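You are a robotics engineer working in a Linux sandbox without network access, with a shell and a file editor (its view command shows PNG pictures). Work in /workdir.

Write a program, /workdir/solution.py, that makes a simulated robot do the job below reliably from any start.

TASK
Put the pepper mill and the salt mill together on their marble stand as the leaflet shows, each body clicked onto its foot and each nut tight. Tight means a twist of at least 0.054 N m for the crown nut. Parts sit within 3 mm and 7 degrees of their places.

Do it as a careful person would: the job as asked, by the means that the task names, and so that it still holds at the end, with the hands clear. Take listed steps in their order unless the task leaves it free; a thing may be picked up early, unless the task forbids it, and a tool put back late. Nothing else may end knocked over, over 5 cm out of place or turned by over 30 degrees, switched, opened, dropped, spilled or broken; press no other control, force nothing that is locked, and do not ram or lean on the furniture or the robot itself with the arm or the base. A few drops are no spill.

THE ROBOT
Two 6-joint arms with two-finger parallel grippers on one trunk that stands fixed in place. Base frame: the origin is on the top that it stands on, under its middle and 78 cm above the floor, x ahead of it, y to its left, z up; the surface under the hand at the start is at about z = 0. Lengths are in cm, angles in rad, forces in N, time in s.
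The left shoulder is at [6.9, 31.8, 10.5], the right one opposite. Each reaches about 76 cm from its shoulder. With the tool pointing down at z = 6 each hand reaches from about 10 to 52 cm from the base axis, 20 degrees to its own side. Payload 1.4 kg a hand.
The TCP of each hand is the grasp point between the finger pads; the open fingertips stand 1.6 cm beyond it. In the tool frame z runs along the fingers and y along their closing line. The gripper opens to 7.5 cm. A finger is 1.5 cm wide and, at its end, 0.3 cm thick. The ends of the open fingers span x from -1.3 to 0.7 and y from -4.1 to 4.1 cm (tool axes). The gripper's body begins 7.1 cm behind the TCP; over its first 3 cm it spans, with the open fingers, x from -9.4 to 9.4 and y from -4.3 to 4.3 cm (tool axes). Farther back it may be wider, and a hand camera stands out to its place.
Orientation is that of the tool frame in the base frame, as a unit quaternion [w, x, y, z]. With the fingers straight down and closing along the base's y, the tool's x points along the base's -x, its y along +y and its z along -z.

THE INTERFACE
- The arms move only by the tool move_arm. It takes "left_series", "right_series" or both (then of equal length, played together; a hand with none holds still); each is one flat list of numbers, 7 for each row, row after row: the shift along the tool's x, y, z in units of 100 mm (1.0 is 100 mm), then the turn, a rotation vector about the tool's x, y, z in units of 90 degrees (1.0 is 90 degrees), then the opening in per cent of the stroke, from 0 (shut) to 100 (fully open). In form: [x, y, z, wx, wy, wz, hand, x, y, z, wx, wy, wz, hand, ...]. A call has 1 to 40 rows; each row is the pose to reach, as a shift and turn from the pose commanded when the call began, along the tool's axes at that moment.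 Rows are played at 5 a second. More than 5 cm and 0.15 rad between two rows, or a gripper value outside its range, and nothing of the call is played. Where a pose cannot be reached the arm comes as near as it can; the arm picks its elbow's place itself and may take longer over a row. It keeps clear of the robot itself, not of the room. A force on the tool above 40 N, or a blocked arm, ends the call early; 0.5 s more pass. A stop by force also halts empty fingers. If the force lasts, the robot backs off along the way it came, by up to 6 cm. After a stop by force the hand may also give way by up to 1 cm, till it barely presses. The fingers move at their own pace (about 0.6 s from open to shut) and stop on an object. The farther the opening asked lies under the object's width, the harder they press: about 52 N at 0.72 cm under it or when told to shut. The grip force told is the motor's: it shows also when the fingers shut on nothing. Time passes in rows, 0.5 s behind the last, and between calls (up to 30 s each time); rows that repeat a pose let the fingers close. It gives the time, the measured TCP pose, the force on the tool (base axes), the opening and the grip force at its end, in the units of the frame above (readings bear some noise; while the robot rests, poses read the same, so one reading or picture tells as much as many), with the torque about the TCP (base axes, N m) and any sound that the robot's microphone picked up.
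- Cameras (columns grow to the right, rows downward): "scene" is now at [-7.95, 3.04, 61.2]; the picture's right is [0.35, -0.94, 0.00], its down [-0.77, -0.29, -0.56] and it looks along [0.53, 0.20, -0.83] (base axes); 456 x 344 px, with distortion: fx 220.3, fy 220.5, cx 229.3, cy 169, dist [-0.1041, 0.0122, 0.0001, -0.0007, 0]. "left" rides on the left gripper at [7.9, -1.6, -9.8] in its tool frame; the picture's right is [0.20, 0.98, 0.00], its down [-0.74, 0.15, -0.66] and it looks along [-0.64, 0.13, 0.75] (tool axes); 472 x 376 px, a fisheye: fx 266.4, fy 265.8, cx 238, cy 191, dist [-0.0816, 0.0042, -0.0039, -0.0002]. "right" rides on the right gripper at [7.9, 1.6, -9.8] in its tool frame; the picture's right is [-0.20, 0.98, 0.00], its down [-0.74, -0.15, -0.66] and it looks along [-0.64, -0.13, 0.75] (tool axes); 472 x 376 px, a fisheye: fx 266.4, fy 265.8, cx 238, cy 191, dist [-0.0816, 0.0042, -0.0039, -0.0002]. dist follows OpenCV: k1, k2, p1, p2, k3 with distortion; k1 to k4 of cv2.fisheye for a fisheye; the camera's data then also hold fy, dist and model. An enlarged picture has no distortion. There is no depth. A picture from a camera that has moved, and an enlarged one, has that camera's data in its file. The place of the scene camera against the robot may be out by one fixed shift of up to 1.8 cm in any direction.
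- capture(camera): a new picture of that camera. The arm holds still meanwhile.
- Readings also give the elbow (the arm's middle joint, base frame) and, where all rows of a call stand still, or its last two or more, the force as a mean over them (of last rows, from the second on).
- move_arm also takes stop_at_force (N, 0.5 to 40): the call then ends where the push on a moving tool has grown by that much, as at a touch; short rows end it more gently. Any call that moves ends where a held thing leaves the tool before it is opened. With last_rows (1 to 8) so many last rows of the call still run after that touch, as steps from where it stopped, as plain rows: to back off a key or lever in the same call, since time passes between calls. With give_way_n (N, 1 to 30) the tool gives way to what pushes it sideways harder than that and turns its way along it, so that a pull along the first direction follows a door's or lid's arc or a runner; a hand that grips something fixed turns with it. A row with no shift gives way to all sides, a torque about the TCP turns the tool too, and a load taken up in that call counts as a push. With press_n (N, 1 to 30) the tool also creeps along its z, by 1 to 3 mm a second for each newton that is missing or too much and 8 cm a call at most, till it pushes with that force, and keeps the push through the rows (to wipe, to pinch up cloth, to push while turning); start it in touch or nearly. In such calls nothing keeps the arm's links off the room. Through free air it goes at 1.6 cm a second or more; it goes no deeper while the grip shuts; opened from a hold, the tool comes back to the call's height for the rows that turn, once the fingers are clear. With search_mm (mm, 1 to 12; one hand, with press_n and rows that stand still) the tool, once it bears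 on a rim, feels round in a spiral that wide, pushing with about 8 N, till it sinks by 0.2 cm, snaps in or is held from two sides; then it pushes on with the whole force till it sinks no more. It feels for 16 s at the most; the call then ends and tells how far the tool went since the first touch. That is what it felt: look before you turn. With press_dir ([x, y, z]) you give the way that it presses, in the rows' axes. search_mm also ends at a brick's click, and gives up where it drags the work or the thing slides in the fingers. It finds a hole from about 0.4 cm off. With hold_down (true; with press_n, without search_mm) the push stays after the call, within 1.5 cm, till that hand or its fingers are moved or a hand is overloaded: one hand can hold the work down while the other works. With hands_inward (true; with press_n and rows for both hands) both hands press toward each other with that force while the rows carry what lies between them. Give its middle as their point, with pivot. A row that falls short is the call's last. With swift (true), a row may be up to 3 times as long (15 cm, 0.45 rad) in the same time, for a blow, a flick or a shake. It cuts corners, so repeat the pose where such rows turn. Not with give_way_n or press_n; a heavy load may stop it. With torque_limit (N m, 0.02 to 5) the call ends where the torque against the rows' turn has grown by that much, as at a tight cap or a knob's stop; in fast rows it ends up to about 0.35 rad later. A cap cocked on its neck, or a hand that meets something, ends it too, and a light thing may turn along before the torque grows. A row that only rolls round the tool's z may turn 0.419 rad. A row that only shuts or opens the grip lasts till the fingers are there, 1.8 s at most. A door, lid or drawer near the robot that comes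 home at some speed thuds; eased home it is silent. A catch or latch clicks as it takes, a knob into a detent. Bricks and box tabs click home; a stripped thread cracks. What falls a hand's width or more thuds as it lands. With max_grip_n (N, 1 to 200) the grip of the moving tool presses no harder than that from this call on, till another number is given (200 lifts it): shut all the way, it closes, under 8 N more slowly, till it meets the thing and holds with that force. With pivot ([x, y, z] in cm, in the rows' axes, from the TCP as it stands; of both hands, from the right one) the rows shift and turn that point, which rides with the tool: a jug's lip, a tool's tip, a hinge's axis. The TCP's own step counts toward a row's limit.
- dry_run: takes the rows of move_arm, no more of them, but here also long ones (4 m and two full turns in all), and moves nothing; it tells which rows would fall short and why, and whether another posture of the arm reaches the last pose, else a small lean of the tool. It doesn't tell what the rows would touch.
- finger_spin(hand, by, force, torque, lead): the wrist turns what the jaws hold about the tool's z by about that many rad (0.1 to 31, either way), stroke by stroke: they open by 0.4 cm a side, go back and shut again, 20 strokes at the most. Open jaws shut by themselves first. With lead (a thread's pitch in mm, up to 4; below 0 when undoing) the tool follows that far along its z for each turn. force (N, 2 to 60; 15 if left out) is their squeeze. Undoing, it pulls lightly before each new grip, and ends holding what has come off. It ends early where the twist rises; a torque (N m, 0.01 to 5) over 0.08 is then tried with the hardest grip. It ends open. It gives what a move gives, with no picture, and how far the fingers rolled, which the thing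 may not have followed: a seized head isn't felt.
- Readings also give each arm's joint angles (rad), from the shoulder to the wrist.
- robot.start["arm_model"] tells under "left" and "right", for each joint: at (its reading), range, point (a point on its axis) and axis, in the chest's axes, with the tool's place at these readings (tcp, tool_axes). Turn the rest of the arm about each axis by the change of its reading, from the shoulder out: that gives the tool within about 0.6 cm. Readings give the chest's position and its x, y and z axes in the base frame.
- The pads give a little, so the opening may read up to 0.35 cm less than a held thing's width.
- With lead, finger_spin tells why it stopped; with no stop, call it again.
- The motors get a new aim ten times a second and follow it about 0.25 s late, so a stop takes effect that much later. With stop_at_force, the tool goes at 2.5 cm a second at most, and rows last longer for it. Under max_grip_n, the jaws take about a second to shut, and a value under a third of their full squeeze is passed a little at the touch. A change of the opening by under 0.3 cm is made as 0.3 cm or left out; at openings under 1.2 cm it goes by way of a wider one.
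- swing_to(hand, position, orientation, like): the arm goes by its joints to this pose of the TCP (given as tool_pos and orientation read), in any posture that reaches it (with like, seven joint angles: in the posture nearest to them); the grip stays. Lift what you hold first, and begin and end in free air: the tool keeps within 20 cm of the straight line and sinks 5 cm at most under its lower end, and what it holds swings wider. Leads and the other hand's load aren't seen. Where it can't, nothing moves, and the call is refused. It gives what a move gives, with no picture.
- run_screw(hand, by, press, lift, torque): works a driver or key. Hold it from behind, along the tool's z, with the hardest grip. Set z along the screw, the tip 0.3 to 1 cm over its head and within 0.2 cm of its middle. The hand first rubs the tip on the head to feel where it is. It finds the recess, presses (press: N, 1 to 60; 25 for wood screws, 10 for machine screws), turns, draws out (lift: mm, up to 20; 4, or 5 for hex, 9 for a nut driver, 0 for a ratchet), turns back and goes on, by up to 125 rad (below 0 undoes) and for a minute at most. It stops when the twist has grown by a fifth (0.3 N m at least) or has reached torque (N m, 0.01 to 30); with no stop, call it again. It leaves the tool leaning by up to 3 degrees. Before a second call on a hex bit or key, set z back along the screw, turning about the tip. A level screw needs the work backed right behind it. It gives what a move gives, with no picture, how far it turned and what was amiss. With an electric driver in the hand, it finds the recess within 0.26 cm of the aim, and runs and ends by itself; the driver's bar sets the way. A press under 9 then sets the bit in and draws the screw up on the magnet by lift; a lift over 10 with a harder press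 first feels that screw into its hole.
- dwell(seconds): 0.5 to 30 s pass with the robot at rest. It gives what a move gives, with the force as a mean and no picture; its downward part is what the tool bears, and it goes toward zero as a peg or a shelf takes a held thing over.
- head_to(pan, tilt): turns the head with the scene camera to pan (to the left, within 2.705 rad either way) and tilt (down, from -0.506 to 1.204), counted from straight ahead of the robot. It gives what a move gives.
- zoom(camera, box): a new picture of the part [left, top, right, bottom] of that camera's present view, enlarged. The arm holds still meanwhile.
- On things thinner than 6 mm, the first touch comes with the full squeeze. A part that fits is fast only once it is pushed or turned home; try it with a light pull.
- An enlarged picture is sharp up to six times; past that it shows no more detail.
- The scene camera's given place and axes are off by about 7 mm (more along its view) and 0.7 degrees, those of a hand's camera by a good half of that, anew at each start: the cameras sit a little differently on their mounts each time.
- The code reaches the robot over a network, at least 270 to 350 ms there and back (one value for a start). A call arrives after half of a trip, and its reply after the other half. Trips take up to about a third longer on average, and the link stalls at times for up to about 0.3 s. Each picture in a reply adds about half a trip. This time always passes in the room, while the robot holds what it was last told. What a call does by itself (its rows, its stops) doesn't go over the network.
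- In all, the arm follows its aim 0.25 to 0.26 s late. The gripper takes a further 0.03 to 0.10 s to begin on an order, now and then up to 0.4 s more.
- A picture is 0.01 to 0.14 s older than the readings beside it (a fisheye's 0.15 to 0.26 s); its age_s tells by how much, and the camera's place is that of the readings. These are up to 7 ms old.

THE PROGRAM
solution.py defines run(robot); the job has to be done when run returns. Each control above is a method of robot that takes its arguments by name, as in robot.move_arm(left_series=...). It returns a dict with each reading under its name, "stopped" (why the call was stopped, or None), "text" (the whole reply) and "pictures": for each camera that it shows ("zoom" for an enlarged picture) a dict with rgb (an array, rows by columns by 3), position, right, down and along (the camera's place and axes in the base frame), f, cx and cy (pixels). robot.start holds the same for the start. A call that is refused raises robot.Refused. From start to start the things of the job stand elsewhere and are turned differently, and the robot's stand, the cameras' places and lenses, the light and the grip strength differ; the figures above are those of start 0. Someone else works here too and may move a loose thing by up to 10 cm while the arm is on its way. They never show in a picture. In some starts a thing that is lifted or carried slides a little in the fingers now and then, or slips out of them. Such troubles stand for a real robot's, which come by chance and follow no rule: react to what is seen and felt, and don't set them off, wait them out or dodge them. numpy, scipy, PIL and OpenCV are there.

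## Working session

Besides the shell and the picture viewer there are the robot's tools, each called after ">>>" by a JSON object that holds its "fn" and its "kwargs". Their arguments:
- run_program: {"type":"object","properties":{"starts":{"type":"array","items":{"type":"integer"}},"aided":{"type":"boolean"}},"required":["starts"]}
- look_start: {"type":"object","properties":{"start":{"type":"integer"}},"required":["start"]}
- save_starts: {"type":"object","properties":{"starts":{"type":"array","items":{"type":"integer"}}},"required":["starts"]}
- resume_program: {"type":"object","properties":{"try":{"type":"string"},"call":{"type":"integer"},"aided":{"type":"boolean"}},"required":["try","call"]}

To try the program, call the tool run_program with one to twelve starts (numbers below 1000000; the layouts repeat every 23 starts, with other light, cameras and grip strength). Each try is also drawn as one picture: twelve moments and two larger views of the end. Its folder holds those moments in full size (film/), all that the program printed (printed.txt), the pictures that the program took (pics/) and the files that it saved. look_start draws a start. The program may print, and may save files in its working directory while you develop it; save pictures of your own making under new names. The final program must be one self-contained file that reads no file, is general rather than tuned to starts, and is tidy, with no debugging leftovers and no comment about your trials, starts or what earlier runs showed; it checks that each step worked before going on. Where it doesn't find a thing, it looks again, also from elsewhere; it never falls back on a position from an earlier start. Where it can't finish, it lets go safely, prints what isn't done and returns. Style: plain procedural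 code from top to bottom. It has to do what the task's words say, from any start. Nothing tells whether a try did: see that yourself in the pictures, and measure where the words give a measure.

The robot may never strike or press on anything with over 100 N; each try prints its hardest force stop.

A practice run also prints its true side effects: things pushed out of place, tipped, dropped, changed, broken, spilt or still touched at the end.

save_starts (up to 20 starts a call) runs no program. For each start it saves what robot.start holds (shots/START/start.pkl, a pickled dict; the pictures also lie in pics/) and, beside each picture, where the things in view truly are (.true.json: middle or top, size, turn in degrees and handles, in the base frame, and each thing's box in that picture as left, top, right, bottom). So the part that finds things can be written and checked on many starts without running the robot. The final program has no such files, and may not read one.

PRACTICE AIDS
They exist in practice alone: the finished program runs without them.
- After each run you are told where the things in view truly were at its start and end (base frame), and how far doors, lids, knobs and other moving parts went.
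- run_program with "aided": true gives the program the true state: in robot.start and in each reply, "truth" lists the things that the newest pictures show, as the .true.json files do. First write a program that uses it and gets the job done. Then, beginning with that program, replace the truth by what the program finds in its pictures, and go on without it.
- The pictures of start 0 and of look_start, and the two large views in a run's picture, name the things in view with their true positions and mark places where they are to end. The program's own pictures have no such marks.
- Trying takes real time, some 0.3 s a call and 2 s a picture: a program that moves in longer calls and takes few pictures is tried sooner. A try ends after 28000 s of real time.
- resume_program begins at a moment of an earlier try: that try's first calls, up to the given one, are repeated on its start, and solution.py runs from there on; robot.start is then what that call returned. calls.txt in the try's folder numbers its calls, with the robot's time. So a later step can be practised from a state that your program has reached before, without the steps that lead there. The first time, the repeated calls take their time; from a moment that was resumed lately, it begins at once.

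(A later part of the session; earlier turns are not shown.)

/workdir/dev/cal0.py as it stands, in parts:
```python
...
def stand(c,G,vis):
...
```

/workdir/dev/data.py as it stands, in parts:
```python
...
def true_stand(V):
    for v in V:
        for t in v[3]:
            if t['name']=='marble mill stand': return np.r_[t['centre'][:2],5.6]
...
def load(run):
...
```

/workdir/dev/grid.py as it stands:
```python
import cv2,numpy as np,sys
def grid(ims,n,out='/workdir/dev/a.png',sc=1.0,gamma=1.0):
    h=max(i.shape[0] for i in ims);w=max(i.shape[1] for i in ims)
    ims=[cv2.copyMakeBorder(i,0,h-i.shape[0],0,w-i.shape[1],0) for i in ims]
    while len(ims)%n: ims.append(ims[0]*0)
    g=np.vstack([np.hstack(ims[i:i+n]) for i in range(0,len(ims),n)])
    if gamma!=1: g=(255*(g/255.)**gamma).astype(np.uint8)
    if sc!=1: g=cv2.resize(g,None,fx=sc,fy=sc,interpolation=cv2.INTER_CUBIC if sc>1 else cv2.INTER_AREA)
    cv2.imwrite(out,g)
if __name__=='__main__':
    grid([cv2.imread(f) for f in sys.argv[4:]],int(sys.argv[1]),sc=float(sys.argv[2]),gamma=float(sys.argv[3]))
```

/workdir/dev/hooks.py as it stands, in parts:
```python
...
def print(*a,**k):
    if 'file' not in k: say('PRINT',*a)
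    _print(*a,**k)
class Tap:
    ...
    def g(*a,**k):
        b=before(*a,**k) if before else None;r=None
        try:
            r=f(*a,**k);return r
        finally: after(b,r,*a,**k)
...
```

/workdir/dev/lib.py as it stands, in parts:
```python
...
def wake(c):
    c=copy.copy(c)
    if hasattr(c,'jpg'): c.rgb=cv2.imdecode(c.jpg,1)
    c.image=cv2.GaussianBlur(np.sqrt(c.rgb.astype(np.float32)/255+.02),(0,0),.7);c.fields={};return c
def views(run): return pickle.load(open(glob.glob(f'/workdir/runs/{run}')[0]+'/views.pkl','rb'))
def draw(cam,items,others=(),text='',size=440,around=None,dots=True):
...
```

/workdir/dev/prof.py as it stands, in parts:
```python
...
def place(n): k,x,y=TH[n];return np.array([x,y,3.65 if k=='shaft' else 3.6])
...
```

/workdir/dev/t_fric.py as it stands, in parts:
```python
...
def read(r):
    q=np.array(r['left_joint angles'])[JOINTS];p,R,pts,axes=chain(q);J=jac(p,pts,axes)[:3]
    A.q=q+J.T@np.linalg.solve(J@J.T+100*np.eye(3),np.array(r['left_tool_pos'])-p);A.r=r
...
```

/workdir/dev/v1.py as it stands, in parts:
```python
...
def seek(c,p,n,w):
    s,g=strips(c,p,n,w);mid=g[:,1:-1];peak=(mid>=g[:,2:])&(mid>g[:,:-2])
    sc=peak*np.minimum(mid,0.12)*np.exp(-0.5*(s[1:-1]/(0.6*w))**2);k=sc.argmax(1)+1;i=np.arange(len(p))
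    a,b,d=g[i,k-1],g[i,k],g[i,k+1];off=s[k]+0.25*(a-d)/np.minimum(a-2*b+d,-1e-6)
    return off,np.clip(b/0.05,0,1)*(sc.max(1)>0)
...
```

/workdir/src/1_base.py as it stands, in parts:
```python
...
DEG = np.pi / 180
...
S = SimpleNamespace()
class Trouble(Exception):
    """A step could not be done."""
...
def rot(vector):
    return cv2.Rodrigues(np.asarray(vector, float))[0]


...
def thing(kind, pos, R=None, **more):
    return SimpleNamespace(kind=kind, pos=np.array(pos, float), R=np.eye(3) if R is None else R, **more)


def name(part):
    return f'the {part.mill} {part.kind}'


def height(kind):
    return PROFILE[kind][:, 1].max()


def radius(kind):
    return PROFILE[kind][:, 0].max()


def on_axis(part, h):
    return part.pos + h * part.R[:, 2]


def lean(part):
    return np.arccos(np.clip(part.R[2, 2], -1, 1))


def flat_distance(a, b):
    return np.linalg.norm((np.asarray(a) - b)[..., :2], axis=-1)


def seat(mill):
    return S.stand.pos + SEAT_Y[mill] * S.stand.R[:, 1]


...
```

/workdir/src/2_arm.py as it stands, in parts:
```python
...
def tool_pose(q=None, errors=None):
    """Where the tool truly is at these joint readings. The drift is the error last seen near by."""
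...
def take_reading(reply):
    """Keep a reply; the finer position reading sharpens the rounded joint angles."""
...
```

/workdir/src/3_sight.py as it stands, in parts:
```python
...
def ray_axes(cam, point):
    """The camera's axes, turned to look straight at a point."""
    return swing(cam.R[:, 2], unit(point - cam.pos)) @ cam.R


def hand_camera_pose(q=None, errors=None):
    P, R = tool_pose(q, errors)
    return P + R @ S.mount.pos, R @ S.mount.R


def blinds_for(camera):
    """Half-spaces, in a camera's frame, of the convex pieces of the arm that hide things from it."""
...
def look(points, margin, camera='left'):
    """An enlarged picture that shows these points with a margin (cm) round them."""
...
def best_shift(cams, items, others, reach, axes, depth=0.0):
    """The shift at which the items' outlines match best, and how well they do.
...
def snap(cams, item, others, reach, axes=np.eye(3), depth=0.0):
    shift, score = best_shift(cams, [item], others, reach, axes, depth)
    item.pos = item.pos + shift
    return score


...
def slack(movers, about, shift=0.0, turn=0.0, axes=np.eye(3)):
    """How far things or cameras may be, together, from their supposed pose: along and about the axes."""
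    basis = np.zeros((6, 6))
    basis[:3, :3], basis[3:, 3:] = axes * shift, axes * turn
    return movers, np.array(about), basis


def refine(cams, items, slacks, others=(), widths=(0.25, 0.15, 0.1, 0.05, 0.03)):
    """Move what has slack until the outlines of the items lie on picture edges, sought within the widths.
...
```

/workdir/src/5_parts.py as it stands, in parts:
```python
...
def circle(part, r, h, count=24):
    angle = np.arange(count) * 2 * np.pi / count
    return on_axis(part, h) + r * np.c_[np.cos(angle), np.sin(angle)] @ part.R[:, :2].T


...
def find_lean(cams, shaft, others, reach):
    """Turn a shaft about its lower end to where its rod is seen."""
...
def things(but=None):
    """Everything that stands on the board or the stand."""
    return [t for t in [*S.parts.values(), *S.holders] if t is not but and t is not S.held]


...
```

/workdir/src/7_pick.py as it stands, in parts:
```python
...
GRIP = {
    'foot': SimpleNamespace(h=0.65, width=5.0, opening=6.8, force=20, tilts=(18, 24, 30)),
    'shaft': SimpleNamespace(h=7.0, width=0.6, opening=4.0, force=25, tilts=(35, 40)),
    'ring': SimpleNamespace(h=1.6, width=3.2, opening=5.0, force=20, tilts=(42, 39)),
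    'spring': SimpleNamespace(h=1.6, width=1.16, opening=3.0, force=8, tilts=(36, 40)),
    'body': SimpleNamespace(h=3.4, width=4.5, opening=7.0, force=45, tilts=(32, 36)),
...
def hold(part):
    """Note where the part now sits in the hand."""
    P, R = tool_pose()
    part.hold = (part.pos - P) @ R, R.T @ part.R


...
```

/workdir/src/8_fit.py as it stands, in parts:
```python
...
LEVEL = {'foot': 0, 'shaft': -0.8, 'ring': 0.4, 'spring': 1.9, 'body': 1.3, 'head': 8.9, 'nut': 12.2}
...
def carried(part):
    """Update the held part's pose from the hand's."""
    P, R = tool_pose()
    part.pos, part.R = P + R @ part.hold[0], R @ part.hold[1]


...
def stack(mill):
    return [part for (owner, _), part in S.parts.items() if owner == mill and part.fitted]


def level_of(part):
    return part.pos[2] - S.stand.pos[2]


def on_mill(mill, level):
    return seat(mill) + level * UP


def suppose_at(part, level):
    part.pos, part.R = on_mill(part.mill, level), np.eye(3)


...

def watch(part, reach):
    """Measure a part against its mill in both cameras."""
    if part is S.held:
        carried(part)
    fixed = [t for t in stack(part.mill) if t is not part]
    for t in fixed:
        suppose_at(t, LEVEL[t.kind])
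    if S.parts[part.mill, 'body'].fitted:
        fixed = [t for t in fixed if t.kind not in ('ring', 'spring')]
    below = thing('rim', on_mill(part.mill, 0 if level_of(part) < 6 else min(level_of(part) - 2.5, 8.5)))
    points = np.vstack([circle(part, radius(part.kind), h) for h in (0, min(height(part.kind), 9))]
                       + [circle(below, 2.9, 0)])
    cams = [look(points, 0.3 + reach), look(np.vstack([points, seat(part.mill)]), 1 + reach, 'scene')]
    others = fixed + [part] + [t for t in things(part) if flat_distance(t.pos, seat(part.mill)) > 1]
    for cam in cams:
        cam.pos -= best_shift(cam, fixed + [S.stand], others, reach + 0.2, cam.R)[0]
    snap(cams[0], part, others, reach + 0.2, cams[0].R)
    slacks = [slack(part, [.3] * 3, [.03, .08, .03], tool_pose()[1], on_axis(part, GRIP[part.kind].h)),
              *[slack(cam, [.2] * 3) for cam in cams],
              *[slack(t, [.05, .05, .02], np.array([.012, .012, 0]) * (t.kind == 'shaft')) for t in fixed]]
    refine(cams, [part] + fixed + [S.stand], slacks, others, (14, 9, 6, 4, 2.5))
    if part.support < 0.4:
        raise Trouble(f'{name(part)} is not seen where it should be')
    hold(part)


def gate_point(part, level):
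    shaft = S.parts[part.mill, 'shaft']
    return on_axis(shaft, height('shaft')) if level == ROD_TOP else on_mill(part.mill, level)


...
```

```bash
cd /workdir; python3 - <<'E'
p='src/8_fit.py';s=open(p).read()
a=s.index("def watch(");b=s.index("def gate_point")
s=s[:a]+'''def visible_stack(part):
    """What is on the part's mill already and can be seen, each set to its proper place."""
    fixed = [t for t in stack(part.mill) if t is not part]
    for t in fixed:
        suppose_at(t, LEVEL[t.kind])
    covered = ('ring', 'spring') if any(t.kind == 'body' for t in fixed) else ()
    return [t for t in fixed if t.kind not in covered]


def locate(part, cams, reach):
    """Fit a part, its mill and the hand camera's pose to a picture from each camera."""
    hand, scene = cams
    fixed, grip = visible_stack(part), on_axis(part, GRIP[part.kind].h)
    others = fixed + [part] + [t for t in things(part) if flat_distance(t.pos, seat(part.mill)) > 1]
    rig = [hand, part] if part is S.held else [hand]
    rods = [t for t in fixed if t.kind == 'shaft']
    for rod in rods:
        find_lean([scene], rod, others, 0.035)
    shift = best_shift([hand], fixed + [S.stand], others, reach + 0.2, ray_axes(hand, part.pos))[0]
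    for mover in rig:
        mover.pos = mover.pos - shift
    snap(cams, part, others, reach, ray_axes(hand, on_axis(part, 1)), 1.5 * reach)
    refine(cams, [part] + fixed + [S.stand],
           [slack([part], grip, 0.15, [.03, .08, .03], tool_pose()[1]), slack(rig, grip, 0.2, 0.006),
            slack([scene], grip, 0.03), *[slack([t], t.pos, [.05, .05, .02], [.015, .015, 0]) for t in rods],
            *[slack([t], t.pos, [.06, .06, .02]) for t in fixed if t.kind != 'shaft']], others)
    R = hand.R @ S.mount.R.T
    part.hold = (part.pos - hand.pos) @ R + S.mount.pos, R.T @ part.R
    P, R = tool_pose()
    S.drift = S.drift + part.pos - P - R @ part.hold[0]


def watch(part, reach):
    """Measure a part against its mill in both cameras."""
    if part is S.held:
        carried(part)
    below = thing('rim', on_mill(part.mill, max(0, level_of(part) - 2.2)))
    points = np.vstack([circle(part, radius(part.kind), h) for h in (0, min(height(part.kind), 9))]
                       + [circle(below, 2.9 if level_of(part) < 6 else 0.5, 0)])
    cams = [look(points, 0.3 + reach), look(np.vstack([points, seat(part.mill)]), reach, 'scene')]
    locate(part, cams, reach)
    if part.support < 0.4:
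        raise Trouble(f'{name(part)} is not seen where it should be')


'''+s[b:]
open(p,'w').write(s)
E
cat > dev/ev.py <<'E'
"""ev.py RUNS KINDS [v] : rerun locate() on logged watch pictures"""
import lib,re,time
from lib import *
from data import true_stand
G=vars(lib)
def evaluate(run,kinds,verbose,show=()):
    V=views(run);ts=true_stand(V);d=glob.glob(f'/workdir/runs/{run}')[0];L=pickle.load(open(d+'/log.pkl','rb'))
    cks=sorted((int(re.search(r'ck_(\d+)',f).group(1)),f) for f in glob.glob(d+'/ck_*'))
    scene=None;cur=None;E={};ims=[]
    for n,cams,(items,others),truth,held in V:
        if len(cams)!=2 or items[-1].kind!='stand': continue
        ck=[f for k,f in cks if k<n][-1];p0=items[0]
        if scene is not None and p0.kind not in kinds: continue
        first=ck!=cur
        if first:
            vars(S).update(pickle.load(open(ck,'rb')));cur=ck;S.drift=np.zeros(3)
        part=S.parts[p0.mill,p0.kind];take_reading(L[n-2][2]);S.held=part if held else None
        cams=[wake(c) for c in cams]
        if scene is None:
            c=cams[1];c.blinds=[];S.lens['scene'].pos,S.lens['scene'].R=c.pos,c.R;c.blinds=blinds_for('scene')
            c.pos=c.pos-best_shift([c],[S.stand],[p0],1.5,c.R)[0]
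            refine([c],[S.stand],[slack([c],S.stand.pos,1.0,.012,c.R)],[p0],(.6,.4,.3,.2,.1,.1));scene=c.pos,c.R
            if p0.kind not in kinds: continue
        S.lens['scene'].pos,S.lens['scene'].R=scene;S.lens['left'].pos,S.lens['left'].R=hand_camera_pose()
        for c,k in zip(cams,('left','scene')): c.pos,c.R,c.blinds=S.lens[k].pos.copy(),S.lens[k].R.copy(),blinds_for(k)
        if held:
            if first: part.pos,part.R=p0.pos,p0.R;hold(part)
            carried(part)
        elif abs(p0.pos[2]-S.stand.pos[2]-LEVEL[p0.kind])<.5 or p0.kind!='nut': suppose_at(part,LEVEL[p0.kind])
        else: suppose_at(part,12.6)
        t0=time.time();locate(part,cams,.8 if first else .3 if held else .4);t0=time.time()-t0
        c=(on_axis(part,height(part.kind)/2)-S.stand.pos)@S.stand.R+ts
        t=min([t for t in truth if part.kind in t['name'] and 'size' in t],key=lambda t:np.linalg.norm(c-t['centre']),default=None)
        if t is None: continue
        e=c-t['centre'];E.setdefault((part.kind,held),[]).append(np.r_[e,lean(part)/DEG-t['tilt']])
        if verbose or np.abs(e).max()>.22: print(f'   {run} {n} {part.kind} held{held:d} L{level_of(part):.2f} e{e} lean {lean(part)/DEG:.1f}/{t["tilt"]} s{part.support:.2f} drift{S.drift} {t0:.1f}s')
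        if n in show: ims+=[draw(c,[part]+[t for t in stack(part.mill)]+[S.stand],things(),f'{run} {n}',400,(on_axis(part,.5),r)) for c,r in zip(cams,(3.5,3.5))]
    for k,e in E.items(): print(run,k,len(e),np.mean(e,0),np.std(e,0),np.abs(e).max(0))
    return ims
if __name__=='__main__':
    ims=[]
    for r in sys.argv[1].split(','):
        r,*show=r.split(':')
        ims+=evaluate(r if '_' in r else '021_start'+r,LEVEL if sys.argv[2]=='all' else sys.argv[2].split(','),len(sys.argv)>3,[int(k) for k in show])
    if ims: montage(ims,4)
E
cd dev; export OMP_NUM_THREADS=1 OPENBLAS_NUM_THREADS=1; (python3 ev.py 0,2,8 all > e1.txt 2>&1 &  python3 ev.py 13 all > e2.txt 2>&1; wait); cat e1.txt e2.txt
```

```text
Traceback (most recent call last):
  File "/workdir/dev/ev.py", line 44, in <module>
    ims+=evaluate(r if '_' in r else '021_start'+r,LEVEL if sys.argv[2]=='all' else sys.argv[2].split(','),len(sys.argv)>3,[int(k) for k in show])
         ~~~~~~~~^^^^^^^^^^^^^^^^^^^^^^^^^^^^^^^^^^^^^^^^^^^^^^^^^^^^^^^^^^^^^^^^^^^^^^^^^^^^^^^^^^^^^^^^^^^^^^^^^^^^^^^^^^^^^^^^^^^^^^^^^^^^^^^^^
  File "/workdir/dev/ev.py", line 17, in evaluate
    part=S.parts[p0.mill,p0.kind];take_reading(L[n-2][2]);S.held=part if held else None
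         ~~~~~~~^^^^^^^^^^^^^^^^^
KeyError: ('pepper', 'foot')
Traceback (most recent call last):
  File "/workdir/dev/ev.py", line 44, in <module>
    ims+=evaluate(r if '_' in r else '021_start'+r,LEVEL if sys.argv[2]=='all' else sys.argv[2].split(','),len(sys.argv)>3,[int(k) for k in show])
         ~~~~~~~~^^^^^^^^^^^^^^^^^^^^^^^^^^^^^^^^^^^^^^^^^^^^^^^^^^^^^^^^^^^^^^^^^^^^^^^^^^^^^^^^^^^^^^^^^^^^^^^^^^^^^^^^^^^^^^^^^^^^^^^^^^^^^^^^^
  File "/workdir/dev/ev.py", line 17, in evaluate
    part=S.parts[p0.mill,p0.kind];take_reading(L[n-2][2]);S.held=part if held else None
         ~~~~~~~^^^^^^^^^^^^^^^^^
KeyError: ('pepper', 'foot')
```

```bash
cd /workdir/dev; python3 - <<'E'
s=open('ev.py').read()
s=s.replace("cur=ck;S.drift=np.zeros(3)","cur=ck;S.drift=np.zeros(3)\n            if not S.parts: vars(S).update(pickle.load(open(cks[1][1],'rb')));S.parts['pepper','foot'].fitted=False;S.drift=np.zeros(3)")
open('ev.py','w').write(s)
E
export OMP_NUM_THREADS=1 OPENBLAS_NUM_THREADS=1; time (python3 ev.py 0,2,8 all > e1.txt 2>&1 &  python3 ev.py 13 all > e2.txt 2>&1; wait); cat e1.txt e2.txt | cut -c1-150
```

```text
   021_start0 158 shaft held1 L1.26 e[-0.21  0.1   0.25] lean 2.0/1 s0.91 drift[ 0.1  -0.26 -0.03] 0.5s
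021_start0 ('foot', True) 9 [-0.03 -0.03  0.06  0.24] [0.05 0.02 0.05 0.32] [0.1  0.07 0.14 0.84]
021_start0 ('foot', False) 2 [-0.04 -0.02 -0.03  0.38] [0.   0.   0.   0.09] [0.04 0.03 0.03 0.46]
021_start0 ('shaft', True) 12 [-0.05 -0.02  0.09 -0.03] [0.05 0.04 0.06 0.44] [0.21 0.1  0.25 0.96]
021_start0 ('shaft', False) 2 [-0.04  0.    0.04  0.39] [0.01 0.   0.01 0.04] [0.05 0.01 0.05 0.43]
021_start0 ('ring', True) 4 [-0.04  0.   -0.   -0.01] [0.04 0.03 0.05 0.49] [0.07 0.05 0.06 0.79]
021_start0 ('ring', False) 1 [-0.05  0.01 -0.04  1.94] [0. 0. 0. 0.] [0.05 0.01 0.04 1.94]
   021_start2 211 ring held0 L0.61 e[ 0.09  0.05 -0.49] lean 1.5/14 s0.56 drift[ 0.11 -0.04 -0.14] 0.6s
021_start2 ('foot', True) 10 [0.   0.   0.01 0.16] [0.04 0.04 0.04 0.21] [0.09 0.06 0.11 0.44]
021_start2 ('foot', False) 2 [ 0.03 -0.   -0.05  0.14] [0.   0.02 0.   0.04] [0.03 0.02 0.06 0.18]
021_start2 ('shaft', True) 14 [ 0.02 -0.    0.04  0.11] [0.04 0.04 0.02 0.5 ] [0.08 0.08 0.07 0.88]
021_start2 ('shaft', False) 2 [-0.   -0.02  0.01  0.11] [0.01 0.01 0.01 0.07] [0.02 0.04 0.02 0.17]
021_start2 ('ring', True) 5 [-0.    0.03 -0.01 -0.84] [0.04 0.02 0.06 3.13] [0.07 0.06 0.08 7.08]
021_start2 ('ring', False) 1 [  0.09   0.05  -0.49 -12.5 ] [0. 0. 0. 0.] [ 0.09  0.05  0.49 12.5 ]
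   021_start8 117 shaft held1 L1.44 e[-0.17 -0.07  0.24] lean 0.9/1 s0.88 drift[ 0.2   0.12 -0.01] 0.4s
   021_start8 208 ring held1 L2.21 e[-0.24  0.03  0.31] lean 0.7/9 s0.68 drift[0.14 0.08 0.08] 0.5s
   021_start8 344 spring held1 L12.10 e[-0.08 -0.11 -0.4 ] lean 3.0/41 s0.52 drift[0.1  0.14 0.18] 0.5s
   021_start8 347 spring held1 L13.69 e[ 0.27  0.   -0.12] lean 6.1/44 s0.53 drift[0.12 0.18 0.2 ] 0.5s
   021_start8 355 spring held1 L12.66 e[0.12 0.04 0.25] lean 5.3/41 s0.44 drift[0.03 0.05 0.2 ] 0.5s
   021_start8 358 spring held1 L12.72 e[-0.04  0.05  0.31] lean 6.8/42 s0.50 drift[0.05 0.04 0.32] 0.3s
   021_start8 361 spring held1 L12.27 e[-0.3   0.13  0.26] lean 7.4/66 s0.36 drift[0.02 0.02 0.28] 0.4s
   021_start8 364 spring held1 L12.62 e[-0.48 -0.    0.  ] lean 9.2/68 s0.29 drift[-0.04 -0.04  0.21] 0.5s
   021_start8 368 spring held1 L12.67 e[-0.43 -0.03  0.14] lean 11.2/68 s0.35 drift[-0.04 -0.08  0.27] 0.5s
   021_start8 372 spring held1 L12.91 e[-0.5  -0.03  0.16] lean 15.0/70 s0.47 drift[-0.1  -0.1   0.25] 0.5s
   021_start8 376 spring held1 L13.42 e[-0.57 -0.01  0.17] lean 15.0/70 s0.60 drift[-0.1  -0.11  0.29] 0.5s
   021_start8 379 spring held1 L13.51 e[-0.57 -0.03  0.15] lean 17.2/70 s0.58 drift[-0.08 -0.06  0.33] 0.5s
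   021_start8 382 spring held1 L13.54 e[-0.58  0.12  0.18] lean 17.7/70 s0.45 drift[-0.08 -0.13  0.26] 0.5s
   021_start8 385 spring held1 L12.38 e[-0.66  0.06  0.22] lean 15.9/68 s0.44 drift[-0.05 -0.07  0.29] 0.5s
   021_start8 390 spring held0 L1.82 e[ 6.2  -1.99  4.62] lean 0.4/90 s0.42 drift[-0.02 -0.04 -0.15] 0.7s
   021_start8 416 spring held1 L13.38 e[-0.06 -0.05  0.28] lean 3.1/2 s0.89 drift[0.23 0.11 0.39] 0.5s
021_start8 ('foot', True) 10 [-0.05 -0.02  0.06  0.11] [0.04 0.03 0.04 0.47] [0.1  0.07 0.11 0.74]
021_start8 ('foot', False) 2 [-0.02  0.02 -0.01  0.33] [0.04 0.01 0.02 0.22] [0.06 0.04 0.03 0.54]
021_start8 ('shaft', True) 11 [-0.08  0.    0.09 -0.33] [0.04 0.04 0.05 0.24] [0.17 0.07 0.24 0.76]
021_start8 ('shaft', False) 2 [-0.06  0.01  0.03  0.54] [0.01 0.01 0.01 0.28] [0.08 0.02 0.04 0.82]
021_start8 ('ring', True) 16 [-0.06 -0.01  0.06 -2.67] [0.09 0.04 0.09 4.14] [ 0.24  0.1   0.31 10.82]
021_start8 ('ring', False) 2 [-0.08  0.01  0.01  0.85] [0.02 0.   0.02 0.67] [0.1  0.01 0.03 1.52]
021_start8 ('spring', True) 46 [ -0.13   0.     0.12 -14.25] [ 0.2   0.04  0.1  21.92] [ 0.66  0.13  0.4  58.78]
021_start8 ('spring', False) 2 [  3.09  -1.02   2.31 -44.69] [ 3.12  0.96  2.31 44.93] [ 6.2   1.99  4.62 89.62]
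   021_start13 119 shaft held1 L2.52 e[ 0.9  -0.16  0.02] lean 1.0/11 s0.79 drift[ 0.14  0.25 -0.08] 0.8s
   021_start13 122 shaft held1 L1.39 e[ 0.89 -0.09  0.09] lean 1.0/10 s0.74 drift[ 0.16  0.17 -0.07] 0.5s
   021_start13 127 shaft held1 L0.68 e[ 0.68 -0.09  0.08] lean 2.5/10 s0.77 drift[ 0.12  0.12 -0.08] 0.5s
   021_start13 131 shaft held1 L0.72 e[ 0.61 -0.11  0.1 ] lean 3.5/10 s0.75 drift[ 0.14  0.1  -0.06] 0.4s
   021_start13 135 shaft held1 L0.74 e[ 0.48 -0.1   0.12] lean 4.2/10 s0.76 drift[ 0.12  0.09 -0.1 ] 0.5s
   021_start13 139 shaft held1 L0.78 e[ 0.32 -0.09  0.15] lean 5.7/10 s0.80 drift[ 0.12  0.07 -0.08] 0.5s
   021_start13 317 spring held0 L2.10 e[ 0.78 -0.52 -0.9 ] lean 0.3/0 s0.76 drift[-0.03 -0.04 -0.14] 1.0s
   021_start13 367 spring held1 L12.47 e[ 0.31 -0.1  -0.13] lean 1.6/2 s0.75 drift[ 0.26 -0.16 -0.08] 0.5s
021_start13 ('foot', True) 8 [-0.04 -0.03  0.04 -0.12] [0.04 0.03 0.04 0.42] [0.12 0.09 0.1  0.79]
021_start13 ('foot', False) 2 [-0.02 -0.01 -0.03  0.34] [0.01 0.01 0.01 0.05] [0.03 0.02 0.04 0.39]
021_start13 ('shaft', True) 21 [ 0.2  -0.06  0.06 -2.11] [0.31 0.04 0.05 3.43] [0.9  0.16 0.15 9.98]
021_start13 ('shaft', False) 2 [-0.02 -0.02  0.01  0.22] [0.02 0.03 0.03 0.02] [0.04 0.05 0.04 0.24]
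021_start13 ('ring', True) 9 [-0.01 -0.04 -0.01  0.43] [0.05 0.03 0.04 0.3 ] [0.09 0.08 0.07 1.04]
021_start13 ('ring', False) 2 [-0.05 -0.08 -0.03  1.07] [0.01 0.03 0.02 0.78] [0.07 0.11 0.05 1.85]
021_start13 ('spring', True) 22 [ 0.06 -0.1  -0.01 -0.31] [0.1  0.03 0.08 0.75] [0.31 0.15 0.15 1.68]
021_start13 ('spring', False) 2 [ 0.39 -0.3  -0.46  0.39] [0.39 0.22 0.44 0.05] [0.78 0.52 0.9  0.44]
021_start13 ('body', True) 9 [-0.01 -0.05  0.01  0.43] [0.03 0.03 0.05 0.36] [0.05 0.09 0.07 0.9 ]
021_start13 ('body', False) 2 [-0.04 -0.    0.02  0.37] [0.02 0.01 0.04 0.02] [0.06 0.02 0.06 0.39]
021_start13 ('head', True) 13 [-0.01 -0.07 -0.02 -0.17] [0.08 0.04 0.06 0.38] [0.18 0.14 0.12 0.75]
021_start13 ('head', False) 2 [ 0.01 -0.07 -0.04  0.42] [0.03 0.   0.06 0.04] [0.04 0.07 0.09 0.46]
021_start13 ('nut', True) 12 [ 0.01 -0.06 -0.01 -0.06] [0.04 0.03 0.04 0.85] [0.08 0.15 0.08 1.35]
021_start13 ('nut', False) 20 [ 0.02 -0.05 -0.01  0.33] [0.04 0.06 0.05 0.46] [0.1  0.17 0.09 0.93]
real	1m22.331s
user	2m29.564s
sys	0m3.703s
```

```bash
cd /workdir; grep -A14 "install pepper shaft" runs/021_start13/trace.txt | cut -c1-200; echo; grep -A42 "install pepper spring" runs/021_start8/trace.txt | grep -v trim | cut -c1-190 | sed 's/tip \[[^]]*\]//' ; grep picked runs/021_start13/trace.txt
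```

```text
[109 225s] #### install pepper shaft
[111 234s] sight shaft d [-0.18 -0.16 -0.02] z 0.02 s 0.84 off [ 1.1   2.91 -2.67] | T [44.5, 38.8, 10.6] y-88 t0 L-1.9
[113 237s] sight shaft d [-0.1  -0.12  0.01] z 0.02 s 0.86 off [-0.06  0.07 -0.19] | T [44.5, 38.8, 10.6] y-88 t0 L-1.9
[114 239s] dip 0.19 0.09
[116 245s] == picked the pepper shaft 0.49 heading 73
[116 245s] fit heading -16
[119 250s] watch shaft d [ 0.13  0.31 -0.03] L 2.57 off [-0.03  0.31] lean [-0.   0.6] tip  s 0.81 | T [38.5, 30.6, 15.1] y-177 t11 L2.4
[122 253s] watch shaft d [ 0.01 -0.12  0.06] L 1.44 off [-0.26  0.04] lean [0.3 0.5] tip  s 0.74 | T [38.3, 30.4, 13.9] y-177 t10 L1.2
[125 262s] trim [ 0.42 -0.22] -> [0.03 0.06] 2
[127 262s] watch shaft d [-0.06 -0.03  0.01] L 0.74 off [ 0.02 -0.08] lean [0.4 0.2] tip  s 0.62 | T [38.6, 30.2, 13.2] y-178 t10 L0.5
[129 271s] trim [0.09 0.09] -> [ 0.17 -0.01] 2
[131 271s] watch shaft d [-0.02 -0.03  0.03] L 0.74 off [-0.08 -0.01] lean [0.7 0.2] tip  s 0.57 | T [38.5, 30.3, 13.2] y-177 t10 L0.5
[133 279s] trim [0.19 0.02] -> [ 0.13 -0.  ] 2
[135 279s] watch shaft d [-0.03 -0.02  0.01] L 0.82 off [-0.04 -0.01] lean [0.6 0.1] tip  s 0.63 | T [38.6, 30.3, 13.2] y-177 t10 L0.5
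[137 287s] trim [0.16 0.02] -> [0.05 0.03] 2

[250 506s] #### install pepper spring
[252 516s] sight spring d [ 0.46 -0.23 -0.04] z -0.04 s 0.76 off [ 0.53 -0.08 -2.35] | T [28.5, 43.7, 5.0] y-90 t0 L-2.0
[254 519s] sight spring d [0.09 0.05 0.06] z 0.02 s 0.58 off [0.24 0.12 0.32] | T [28.5, 43.7, 5.0] y-90 t0 L-2.0
[256 521s] sight spring d [-0.06 -0.08  0.  ] z 0.02 s 0.67 off [-0.23  0.01 -0.05] | T [28.5, 43.7, 5.0] y-90 t0 L-2.0
[259 530s] == picked the pepper spring 1.11 heading 20
[259 530s] fit heading -29
[262 536s] watch spring d [0.35 0.29 0.28] L 15.14 off [0.4 0.3] lean [-0.7  0.6]  s 0.65 | T [39.5, 25.5, 22.2] y-140 t1 L15.1
[267 546s] watch spring d [-0.11 -0.12 -0.02] L 13.73 off [-0.43 -0.15] lean [ 2.1 -0.1]  s 0.77 | T [38.8, 25.1, 20.7] y-140 t1 L13.7
[270 551s] watch spring d [ 0.13  0.07 -0.02] L 13.75 off [-0.17  0.11] lean [ 1.9 -0.6]  s 0.77 | T [38.9, 25.3, 20.8] y-140 t1 L13.8
[274 560s] watch spring d [-0.14 -0.19  0.03] L 13.8 off [-0.37 -0.21] lean [ 2.4 -0.4]  s 0.77 | T [38.9, 25.0, 20.8] y-140 t1 L13.8
[277 564s] watch spring d [0.01 0.08 0.01] L 13.79 off [-0.32  0.05] lean [ 2.  -1.1]  s 0.75 | T [38.9, 25.3, 20.8] y-140 t1 L13.8
[278 568s] dip 1.34 0.69
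[280 568s] watch spring d [0.08 0.   0.15] L 13.24 off [ 0.48 -0.02] lean [ 2.6 -1.3]  s 0.75 | T [39.7, 25.2, 20.2] y-140 t1 L13.2
[281 573s] dip 1.09 0.03
[283 573s] watch spring d [ 0.04 -0.01 -0.  ] L 13.22 off [ 1.43 -0.13] lean [ 1.4 -0.9]  s 0.68 | T [40.5, 25.1, 20.2] y-141 t0 L13.2
[284 580s] twirl 0.03
[286 580s] watch spring d [ 0.05 -0.01  0.15] L 13.36 off [ 1.54 -0.32] lean [-0.6  0.9]  s 0.71 | T [40.7, 25.1, 20.2] y-143 t3 L13.1
[287 583s] dip -0.54 -0.55
[289 583s] watch spring d [-0.09  0.05 -0.32] L 13.61 off [ 1.45 -0.2 ] lean [-1.7  1.2]  s 0.7 | T [40.6, 25.1, 20.6] y-143 t4 L13.5
[294 593s] watch spring d [-0.03  0.01  0.05] L 13.78 off [-0.4   0.01] lean [ 1.  -0.1]  s 0.7 | T [38.8, 25.2, 20.8] y-142 t1 L13.8
[298 602s] watch spring d [-0.01 -0.07 -0.03] L 13.82 off [-0.27 -0.07] lean [0.2 0. ]  s 0.78 | T [38.9, 25.2, 20.8] y-142 t1 L13.8
[301 606s] watch spring d [0.02 0.02 0.04] L 13.82 off [-0.3   0.04] lean [ 0.2 -0.3]  s 0.74 | T [38.9, 25.3, 20.8] y-142 t1 L13.8
[302 610s] dip 1.37 0.7
[304 610s] watch spring d [ 0.06 -0.02  0.15] L 13.25 off [ 0.51 -0.02] lean [ 0.5 -0.1]  s 0.74 | T [39.7, 25.2, 20.2] y-142 t1 L13.2
[305 614s] dip 1.1 0.07
[307 614s] watch spring d [0.18 0.01 0.06] L 13.26 off [ 1.73 -0.07] lean [-2.2  1. ]  s 0.69 | T [40.7, 25.1, 20.2] y-142 t2 L13.2
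[308 621s] twirl 0.02
[310 621s] watch spring d [ 0.12  0.05 -0.01] L 13.18 off [ 1.74 -0.13] lean [0.  0.2]  s 0.66 | T [40.8, 25.1, 20.2] y-142 t2 L13.1
[311 625s] dip -0.72 -0.44
[313 625s] watch spring d [-0.08 -0.05 -0.23] L 13.41 off [ 1.71 -0.1 ] lean [-1.2  0.4]  s 0.7 | T [40.7, 25.1, 20.5] y-142 t3 L13.4
[318 635s] watch spring d [ 0.   -0.04  0.05] L 13.76 off [-0.36  0.07] lean [0.6 0.2]  s 0.66 | T [38.7, 25.3, 20.8] y-142 t1 L13.8
[319 639s] dip 1.31 0.75
[321 639s] watch spring d [0.04 0.02 0.07] L 13.06 off [ 0.21 -0.  ] lean [1.7 0.6]  s 0.68 | T [39.2, 25.2, 20.2] y-142 t1 L13.2
[322 642s] dip 0.91 -0.0
[65 149s] == picked the pepper foot 4.89 heading -6
[91 197s] == picked the salt foot 4.89 heading -4
[116 245s] == picked the pepper shaft 0.49 heading 73
[188 378s] == picked the salt shaft 0.51 heading -32
[220 440s] == picked the pepper ring 3.16 heading 121
[250 501s] == picked the salt ring 3.1 heading -83
[278 559s] == picked the pepper spring 1.11 heading 16
[325 642s] == picked the salt spring 1.08 heading 31
[380 746s] == picked the pepper body 4.48 heading 24
[417 811s] == picked the salt body 4.51 heading -2
[454 880s] == picked the pepper head 5.02 heading -2
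[491 953s] == picked the salt head 5.0 heading 89
[524 1017s] == picked the pepper nut 1.62 heading -13
[631 1460s] == picked the salt nut 1.62 heading 1
```

```bash
cd /workdir; python3 - <<'E'
p='src/8_fit.py';s=open(p).read()
a=s.index("def locate(");b=s.index("def watch(")
s=s[:a]+'''def seek(part, cams, others, reach):
    """Search for a part that may have slid, or swivelled between the fingertips."""
    grip, closing = on_axis(part, GRIP[part.kind].h), tool_pose()[1][:, 1]
    step = 0.3 / max(height(part.kind) / 2, radius(part.kind))
    count, guesses = int(np.ceil(0.3 / step)), []
    for k in range(-count, count + 1):
        turn = rot(closing * k * step)
        guess = thing(part.kind, grip + turn @ (part.pos - grip), turn @ part.R)
        score = snap(cams, guess, others, reach, ray_axes(cams[0], on_axis(part, 1)), 1.5 * reach)
        guesses.append((score * (1 - 0.1 * abs(k) / count), guess))
    part.score, best = max(guesses, key=lambda g: g[0])
    part.pos, part.R = best.pos, best.R


def locate(part, cams, reach):
    """Fit a part, its mill and the hand camera's pose to a picture from each camera."""
    hand, scene = cams
    fixed = visible_stack(part)
    others = fixed + [t for t in things(part) if flat_distance(t.pos, seat(part.mill)) > 1]
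    rig = [hand, part] if part is S.held else [hand]
    rods = [t for t in fixed if t.kind == 'shaft']
    for rod in rods:
        find_lean([scene], rod, others + [part], 0.035)
    shift = best_shift([hand], fixed + [S.stand], others + [part], reach + 0.2, ray_axes(hand, part.pos))[0]
    for mover in rig:
        mover.pos = mover.pos - shift
    seek(part, cams, others, reach)
    grip = on_axis(part, GRIP[part.kind].h)
    refine(cams, [part] + fixed + [S.stand],
           [slack([part], grip, 0.15, [.03, .1, .03], tool_pose()[1]), slack(rig, grip, 0.2, 0.006),
            slack([scene], grip, 0.03), *[slack([t], t.pos, [.05, .05, .02], [.015, .015, 0]) for t in rods],
            *[slack([t], t.pos, [.06, .06, .02]) for t in fixed if t.kind != 'shaft']], others)
    R = hand.R @ S.mount.R.T
    part.hold = (part.pos - hand.pos) @ R + S.mount.pos, R.T @ part.R
    P, R = tool_pose()
    S.drift = S.drift + part.pos - P - R @ part.hold[0]


'''+s[b:]
open(p,'w').write(s)
s=open('dev/ev.py').read()
s=s.replace("s{part.support:.2f} drift","s{part.support:.2f} m{part.score:.2f} drift").replace("np.r_[e,lean(part)/DEG-t['tilt']]","np.r_[e,lean(part)/DEG-t['tilt'],part.support,part.score]").replace("np.abs(e).max(0))\n    return","np.abs(e).max(0)[:4],np.min(e,0)[4:])\n    return").replace("np.std(e,0),","np.std(e,0)[:4],")
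open('dev/ev.py','w').write(s)
E
cd dev; export OMP_NUM_THREADS=1 OPENBLAS_NUM_THREADS=1; time (python3 ev.py 0,2,8 all > e1.txt 2>&1 &  python3 ev.py 13 all > e2.txt 2>&1; wait); cat e1.txt e2.txt | cut -c1-150 | sed 's/021_start//'
```

```text
   0 158 shaft held1 L1.26 e[-0.19  0.09  0.25] lean 2.3/1 s0.90 m0.56 drift[ 0.1  -0.26 -0.03] 1.3s
   0 204 ring held1 L1.00 e[-0.03  0.05 -0.24] lean 14.5/5 s0.76 m0.47 drift[ 0.16  0.07 -0.04] 0.6s
0 ('foot', True) 9 [-0.03 -0.03  0.06  0.24  0.72  0.42] [0.05 0.02 0.05 0.32] [0.1  0.07 0.14 0.85] [0.66 0.36]
0 ('foot', False) 2 [-0.04 -0.02 -0.03  0.37  0.74  0.39] [0.   0.   0.   0.09] [0.04 0.03 0.03 0.46] [0.7  0.36]
0 ('shaft', True) 12 [-0.04 -0.02  0.09  0.07  0.91  0.53] [0.05 0.04 0.06 0.54] [0.19 0.09 0.25 1.27] [0.87 0.42]
0 ('shaft', False) 2 [-0.04  0.    0.03  0.4   0.94  0.48] [0.02 0.   0.01 0.04] [0.05 0.01 0.05 0.44] [0.94 0.41]
0 ('ring', True) 4 [-0.04  0.   -0.05  2.41  0.86  0.6 ] [0.04 0.03 0.12 4.13] [0.07 0.05 0.24 9.52] [0.76 0.47]
0 ('ring', False) 1 [-0.05  0.01 -0.04  1.94  0.73  0.49] [0. 0. 0. 0.] [0.05 0.01 0.04 1.94] [0.73 0.49]
   2 211 ring held0 L0.94 e[-0.15  0.05 -0.22] lean 18.4/14 s0.82 m0.24 drift[ 0.11 -0.04 -0.14] 1.1s
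2 ('foot', True) 10 [0.01 0.   0.02 0.25 0.76 0.42] [0.04 0.04 0.04 0.36] [0.09 0.06 0.11 1.13] [0.63 0.32]
2 ('foot', False) 2 [ 0.03 -0.   -0.05  0.15  0.77  0.35] [0.   0.02 0.   0.04] [0.03 0.03 0.05 0.19] [0.74 0.34]
2 ('shaft', True) 14 [ 0.01 -0.    0.04  0.11  0.9   0.51] [0.03 0.04 0.02 0.5 ] [0.08 0.08 0.07 0.9 ] [0.85 0.44]
2 ('shaft', False) 2 [-0.   -0.02  0.01  0.11  0.92  0.53] [0.01 0.01 0.01 0.06] [0.02 0.04 0.02 0.17] [0.92 0.52]
2 ('ring', True) 5 [ 0.03  0.03 -0.03  1.08  0.92  0.65] [0.03 0.02 0.05 0.76] [0.08 0.06 0.08 2.5 ] [0.87 0.61]
2 ('ring', False) 1 [-0.15  0.05 -0.22  4.36  0.82  0.24] [0. 0. 0. 0.] [0.15 0.05 0.22 4.36] [0.82 0.24]
   8 117 shaft held1 L1.44 e[-0.17 -0.07  0.24] lean 1.0/1 s0.87 m0.57 drift[ 0.2   0.12 -0.01] 1.7s
   8 262 spring held1 L15.35 e[-0.39  0.15  0.1 ] lean 16.1/1 s0.84 m0.32 drift[0.26 0.23 0.04] 2.1s
   8 267 spring held1 L13.95 e[-0.35  0.13  0.21] lean 13.9/1 s0.77 m0.26 drift[0.2  0.17 0.03] 1.0s
   8 274 spring held1 L14.06 e[-0.44  0.19  0.21] lean 15.0/1 s0.81 m0.28 drift[0.16 0.07 0.07] 1.2s
   8 280 spring held1 L13.41 e[-0.24 -0.03  0.2 ] lean 2.9/1 s0.79 m0.28 drift[0.28 0.04 0.12] 1.1s
   8 286 spring held1 L13.35 e[-0.28 -0.05  0.14] lean 6.8/3 s0.87 m0.28 drift[0.46 0.09 0.05] 0.7s
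   8 327 spring held1 L13.04 e[-0.31 -0.15 -0.06] lean 4.8/10 s0.76 m0.29 drift[ 0.41 -0.1  -0.13] 0.7s
   8 335 spring held1 L14.23 e[-0.34  0.13  0.14] lean 20.4/10 s0.83 m0.28 drift[ 0.4   0.04 -0.18] 0.7s
   8 338 spring held1 L13.37 e[-0.24 -0.03  0.25] lean 8.4/9 s0.66 m0.28 drift[ 0.4   0.02 -0.1 ] 0.7s
   8 341 spring held1 L13.40 e[-0.23 -0.02  0.28] lean 10.2/10 s0.71 m0.32 drift[ 0.42  0.04 -0.06] 0.7s
   8 344 spring held1 L12.73 e[-0.46  0.05 -0.03] lean 35.2/41 s0.78 m0.30 drift[ 0.38  0.05 -0.14] 0.7s
   8 347 spring held1 L13.94 e[-0.29  0.18 -0.12] lean 35.5/44 s0.77 m0.31 drift[ 0.41  0.07 -0.16] 0.8s
   8 352 spring held1 L13.83 e[-0.33  0.2  -0.11] lean 34.5/43 s0.77 m0.27 drift[ 0.38 -0.03 -0.23] 0.9s
   8 355 spring held1 L12.68 e[-0.41  0.14  0.05] lean 33.7/41 s0.70 m0.31 drift[ 0.35 -0.08 -0.16] 0.9s
   8 358 spring held1 L12.67 e[-0.48  0.15  0.02] lean 34.8/42 s0.78 m0.31 drift[ 0.42 -0.05 -0.1 ] 0.8s
   8 361 spring held1 L11.92 e[-0.65 -0.02 -0.34] lean 35.6/66 s0.68 m0.24 drift[ 0.43 -0.14 -0.15] 0.7s
   8 364 spring held1 L12.35 e[-0.63 -0.06 -0.53] lean 36.5/68 s0.65 m0.20 drift[ 0.41 -0.21 -0.25] 0.7s
   8 368 spring held1 L12.30 e[-0.6  -0.08 -0.47] lean 36.2/68 s0.67 m0.22 drift[ 0.43 -0.25 -0.23] 0.9s
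   8 372 spring held1 L12.20 e[-0.31 -0.18 -0.79] lean 37.3/70 s0.63 m0.22 drift[ 0.4  -0.3  -0.29] 0.9s
   8 376 spring held1 L12.68 e[-0.32 -0.12 -0.81] lean 37.0/70 s0.69 m0.22 drift[ 0.4  -0.31 -0.32] 0.9s
   8 379 spring held1 L13.15 e[-0.16 -0.21 -0.63] lean 48.8/70 s0.71 m0.24 drift[ 0.43 -0.26 -0.25] 0.8s
   8 382 spring held1 L13.25 e[-0.15 -0.23 -0.55] lean 50.3/70 s0.66 m0.29 drift[ 0.43 -0.33 -0.31] 0.8s
   8 385 spring held1 L11.64 e[-0.39 -0.16 -0.72] lean 35.9/68 s0.59 m0.30 drift[ 0.41 -0.27 -0.26] 0.8s
   8 390 spring held0 L1.77 e[ 6.25 -2.01  4.57] lean 0.4/90 s0.43 m0.16 drift[ 0.01 -0.06 -0.18] 1.5s
   8 416 spring held1 L13.38 e[-0.06 -0.05  0.28] lean 3.0/2 s0.91 m0.29 drift[0.23 0.11 0.4 ] 0.7s
8 ('foot', True) 10 [-0.05 -0.01  0.05  0.09  0.75  0.41] [0.04 0.03 0.03 0.45] [0.1  0.07 0.11 0.74] [0.7  0.35]
8 ('foot', False) 2 [-0.02  0.02 -0.01  0.33  0.76  0.4 ] [0.04 0.01 0.02 0.22] [0.06 0.04 0.03 0.55] [0.74 0.36]
8 ('shaft', True) 11 [-0.08  0.    0.09 -0.33  0.93  0.53] [0.04 0.04 0.05 0.25] [0.17 0.07 0.24 0.8 ] [0.87 0.46]
8 ('shaft', False) 2 [-0.06  0.01  0.03  0.54  0.93  0.51] [0.01 0.01 0.01 0.28] [0.08 0.02 0.04 0.82] [0.92 0.51]
8 ('ring', True) 16 [-0.03 -0.02  0.01  0.69  0.93  0.62] [0.04 0.03 0.05 1.9 ] [0.1  0.06 0.09 7.63] [0.86 0.45]
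8 ('ring', False) 2 [-0.07  0.01  0.01  0.86  0.87  0.65] [0.02 0.   0.02 0.67] [0.09 0.01 0.03 1.53] [0.83 0.52]
8 ('spring', True) 46 [-0.22  0.01 -0.02 -3.06  0.77  0.28] [ 0.17  0.1   0.29 13.37] [ 0.65  0.23  0.81 32.95] [0.59 0.2 ]
8 ('spring', False) 2 [  3.11  -1.04   2.29 -44.68   0.62   0.24] [ 3.14  0.98  2.28 44.95] [ 6.25  2.01  4.57 89.63] [0.43 0.16]
   13 119 shaft held1 L2.52 e[ 0.9  -0.16  0.02] lean 1.0/11 s0.79 m0.43 drift[ 0.14  0.25 -0.08] 4.9s
   13 122 shaft held1 L1.39 e[ 0.89 -0.09  0.09] lean 1.0/10 s0.74 m0.42 drift[ 0.16  0.17 -0.07] 1.4s
   13 127 shaft held1 L0.72 e[ 0.4  -0.05  0.09] lean 4.9/10 s0.81 m0.34 drift[ 0.12  0.12 -0.08] 1.3s
   13 146 shaft held1 L0.46 e[-0.29 -0.22  0.12] lean 5.8/5 s0.74 m0.31 drift[0.23 0.07 0.01] 1.9s
   13 317 spring held0 L2.10 e[ 0.78 -0.52 -0.9 ] lean 0.4/0 s0.73 m0.27 drift[-0.03 -0.04 -0.14] 1.6s
   13 336 spring held1 L13.96 e[ 0.31 -0.06 -0.04] lean 1.0/1 s0.74 m0.34 drift[ 0.23 -0.07 -0.08] 1.0s
   13 339 spring held1 L13.13 e[ 0.38 -0.03 -0.07] lean 2.6/2 s0.72 m0.30 drift[ 0.31 -0.13  0.03] 1.0s
   13 342 spring held1 L13.14 e[ 0.23 -0.06 -0.06] lean 1.3/1 s0.76 m0.30 drift[ 0.28 -0.19  0.07] 1.0s
   13 345 spring held1 L11.15 e[ 0.32 -0.07 -0.15] lean 2.7/4 s0.75 m0.30 drift[ 0.28 -0.02 -0.13] 1.1s
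   13 348 spring held1 L13.65 e[ 0.26 -0.05 -0.15] lean 2.0/0 s0.79 m0.31 drift[ 0.34 -0.07 -0.1 ] 1.1s
   13 353 spring held1 L13.68 e[ 0.27 -0.07 -0.12] lean 2.6/1 s0.69 m0.34 drift[ 0.31 -0.13 -0.13] 1.2s
13 ('foot', True) 8 [-0.04 -0.03  0.04 -0.12  0.79  0.42] [0.04 0.03 0.04 0.42] [0.12 0.09 0.1  0.81] [0.75 0.35]
13 ('foot', False) 2 [-0.02 -0.01 -0.03  0.34  0.78  0.44] [0.01 0.01 0.01 0.06] [0.03 0.02 0.04 0.39] [0.76 0.41]
13 ('shaft', True) 21 [ 0.09 -0.07  0.05 -1.1   0.89  0.46] [0.29 0.06 0.04 2.98] [0.9  0.22 0.12 9.96] [0.73 0.31]
13 ('shaft', False) 2 [-0.02 -0.02  0.01  0.21  0.93  0.45] [0.02 0.03 0.03 0.02] [0.04 0.04 0.04 0.24] [0.92 0.44]
13 ('ring', True) 9 [-0.01 -0.04 -0.01  0.43  0.93  0.65] [0.05 0.03 0.04 0.3 ] [0.09 0.08 0.07 1.04] [0.86 0.59]
13 ('ring', False) 2 [-0.05 -0.08 -0.03  1.07  0.91  0.67] [0.01 0.03 0.02 0.79] [0.07 0.11 0.05 1.86] [0.85 0.53]
13 ('spring', True) 22 [ 0.11 -0.09 -0.02 -0.22  0.85  0.34] [0.14 0.04 0.09 0.97] [0.38 0.17 0.15 2.04] [0.69 0.29]
13 ('spring', False) 2 [ 0.39 -0.3  -0.46  0.45  0.78  0.32] [0.39 0.22 0.44 0.02] [0.78 0.52 0.9  0.46] [0.73 0.27]
13 ('body', True) 9 [-0.01 -0.05  0.01  0.43  0.95  0.6 ] [0.03 0.03 0.05 0.36] [0.05 0.09 0.07 0.9 ] [0.93 0.55]
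13 ('body', False) 2 [-0.04 -0.    0.02  0.37  0.89  0.52] [0.02 0.01 0.04 0.02] [0.06 0.02 0.06 0.4 ] [0.89 0.46]
13 ('head', True) 13 [ 0.   -0.07 -0.02  0.18  0.92  0.55] [0.1  0.04 0.06 1.52] [0.2  0.15 0.12 5.25] [0.77 0.45]
13 ('head', False) 2 [ 0.   -0.07 -0.03  0.43  0.92  0.6 ] [0.03 0.   0.06 0.06] [0.04 0.07 0.09 0.49] [0.92 0.54]
13 ('nut', True) 12 [ 0.01 -0.06 -0.01 -0.07  0.95  0.48] [0.04 0.03 0.04 0.81] [0.08 0.15 0.08 1.25] [0.91 0.38]
13 ('nut', False) 20 [ 0.02 -0.05 -0.02  0.44  0.96  0.49] [0.04 0.06 0.05 0.58] [0.1  0.17 0.09 1.19] [0.87 0.37]
real	3m43.905s
user	6m19.354s
sys	0m12.924s
```

```bash
cd /workdir/dev; export OMP_NUM_THREADS=1 OPENBLAS_NUM_THREADS=1; python3 - <<'E'
from ev import *
import io,contextlib
with contextlib.redirect_stdout(io.StringIO()):
    ims=evaluate('021_start0',['ring'],0,[204])+evaluate('021_start13',['spring'],0,[336,353])
    import lib
    s=open('ev.py').read().replace("if scene is not None and p0.kind not in kinds","if n>270: break\n        if scene is not None and p0.kind not in kinds").split("if __name__")[0]
    exec(s);ims+=evaluate('021_start8',['spring'],0,[262,267])
    exec(s.replace('n>270','n>120').replace('(3.5,3.5)','(9,9)').replace('on_axis(part,.5)','on_axis(part,5)'));ims+=evaluate('021_start13',['shaft'],0,[119])
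montage(ims,4)
E
```

```text
(no output)
```

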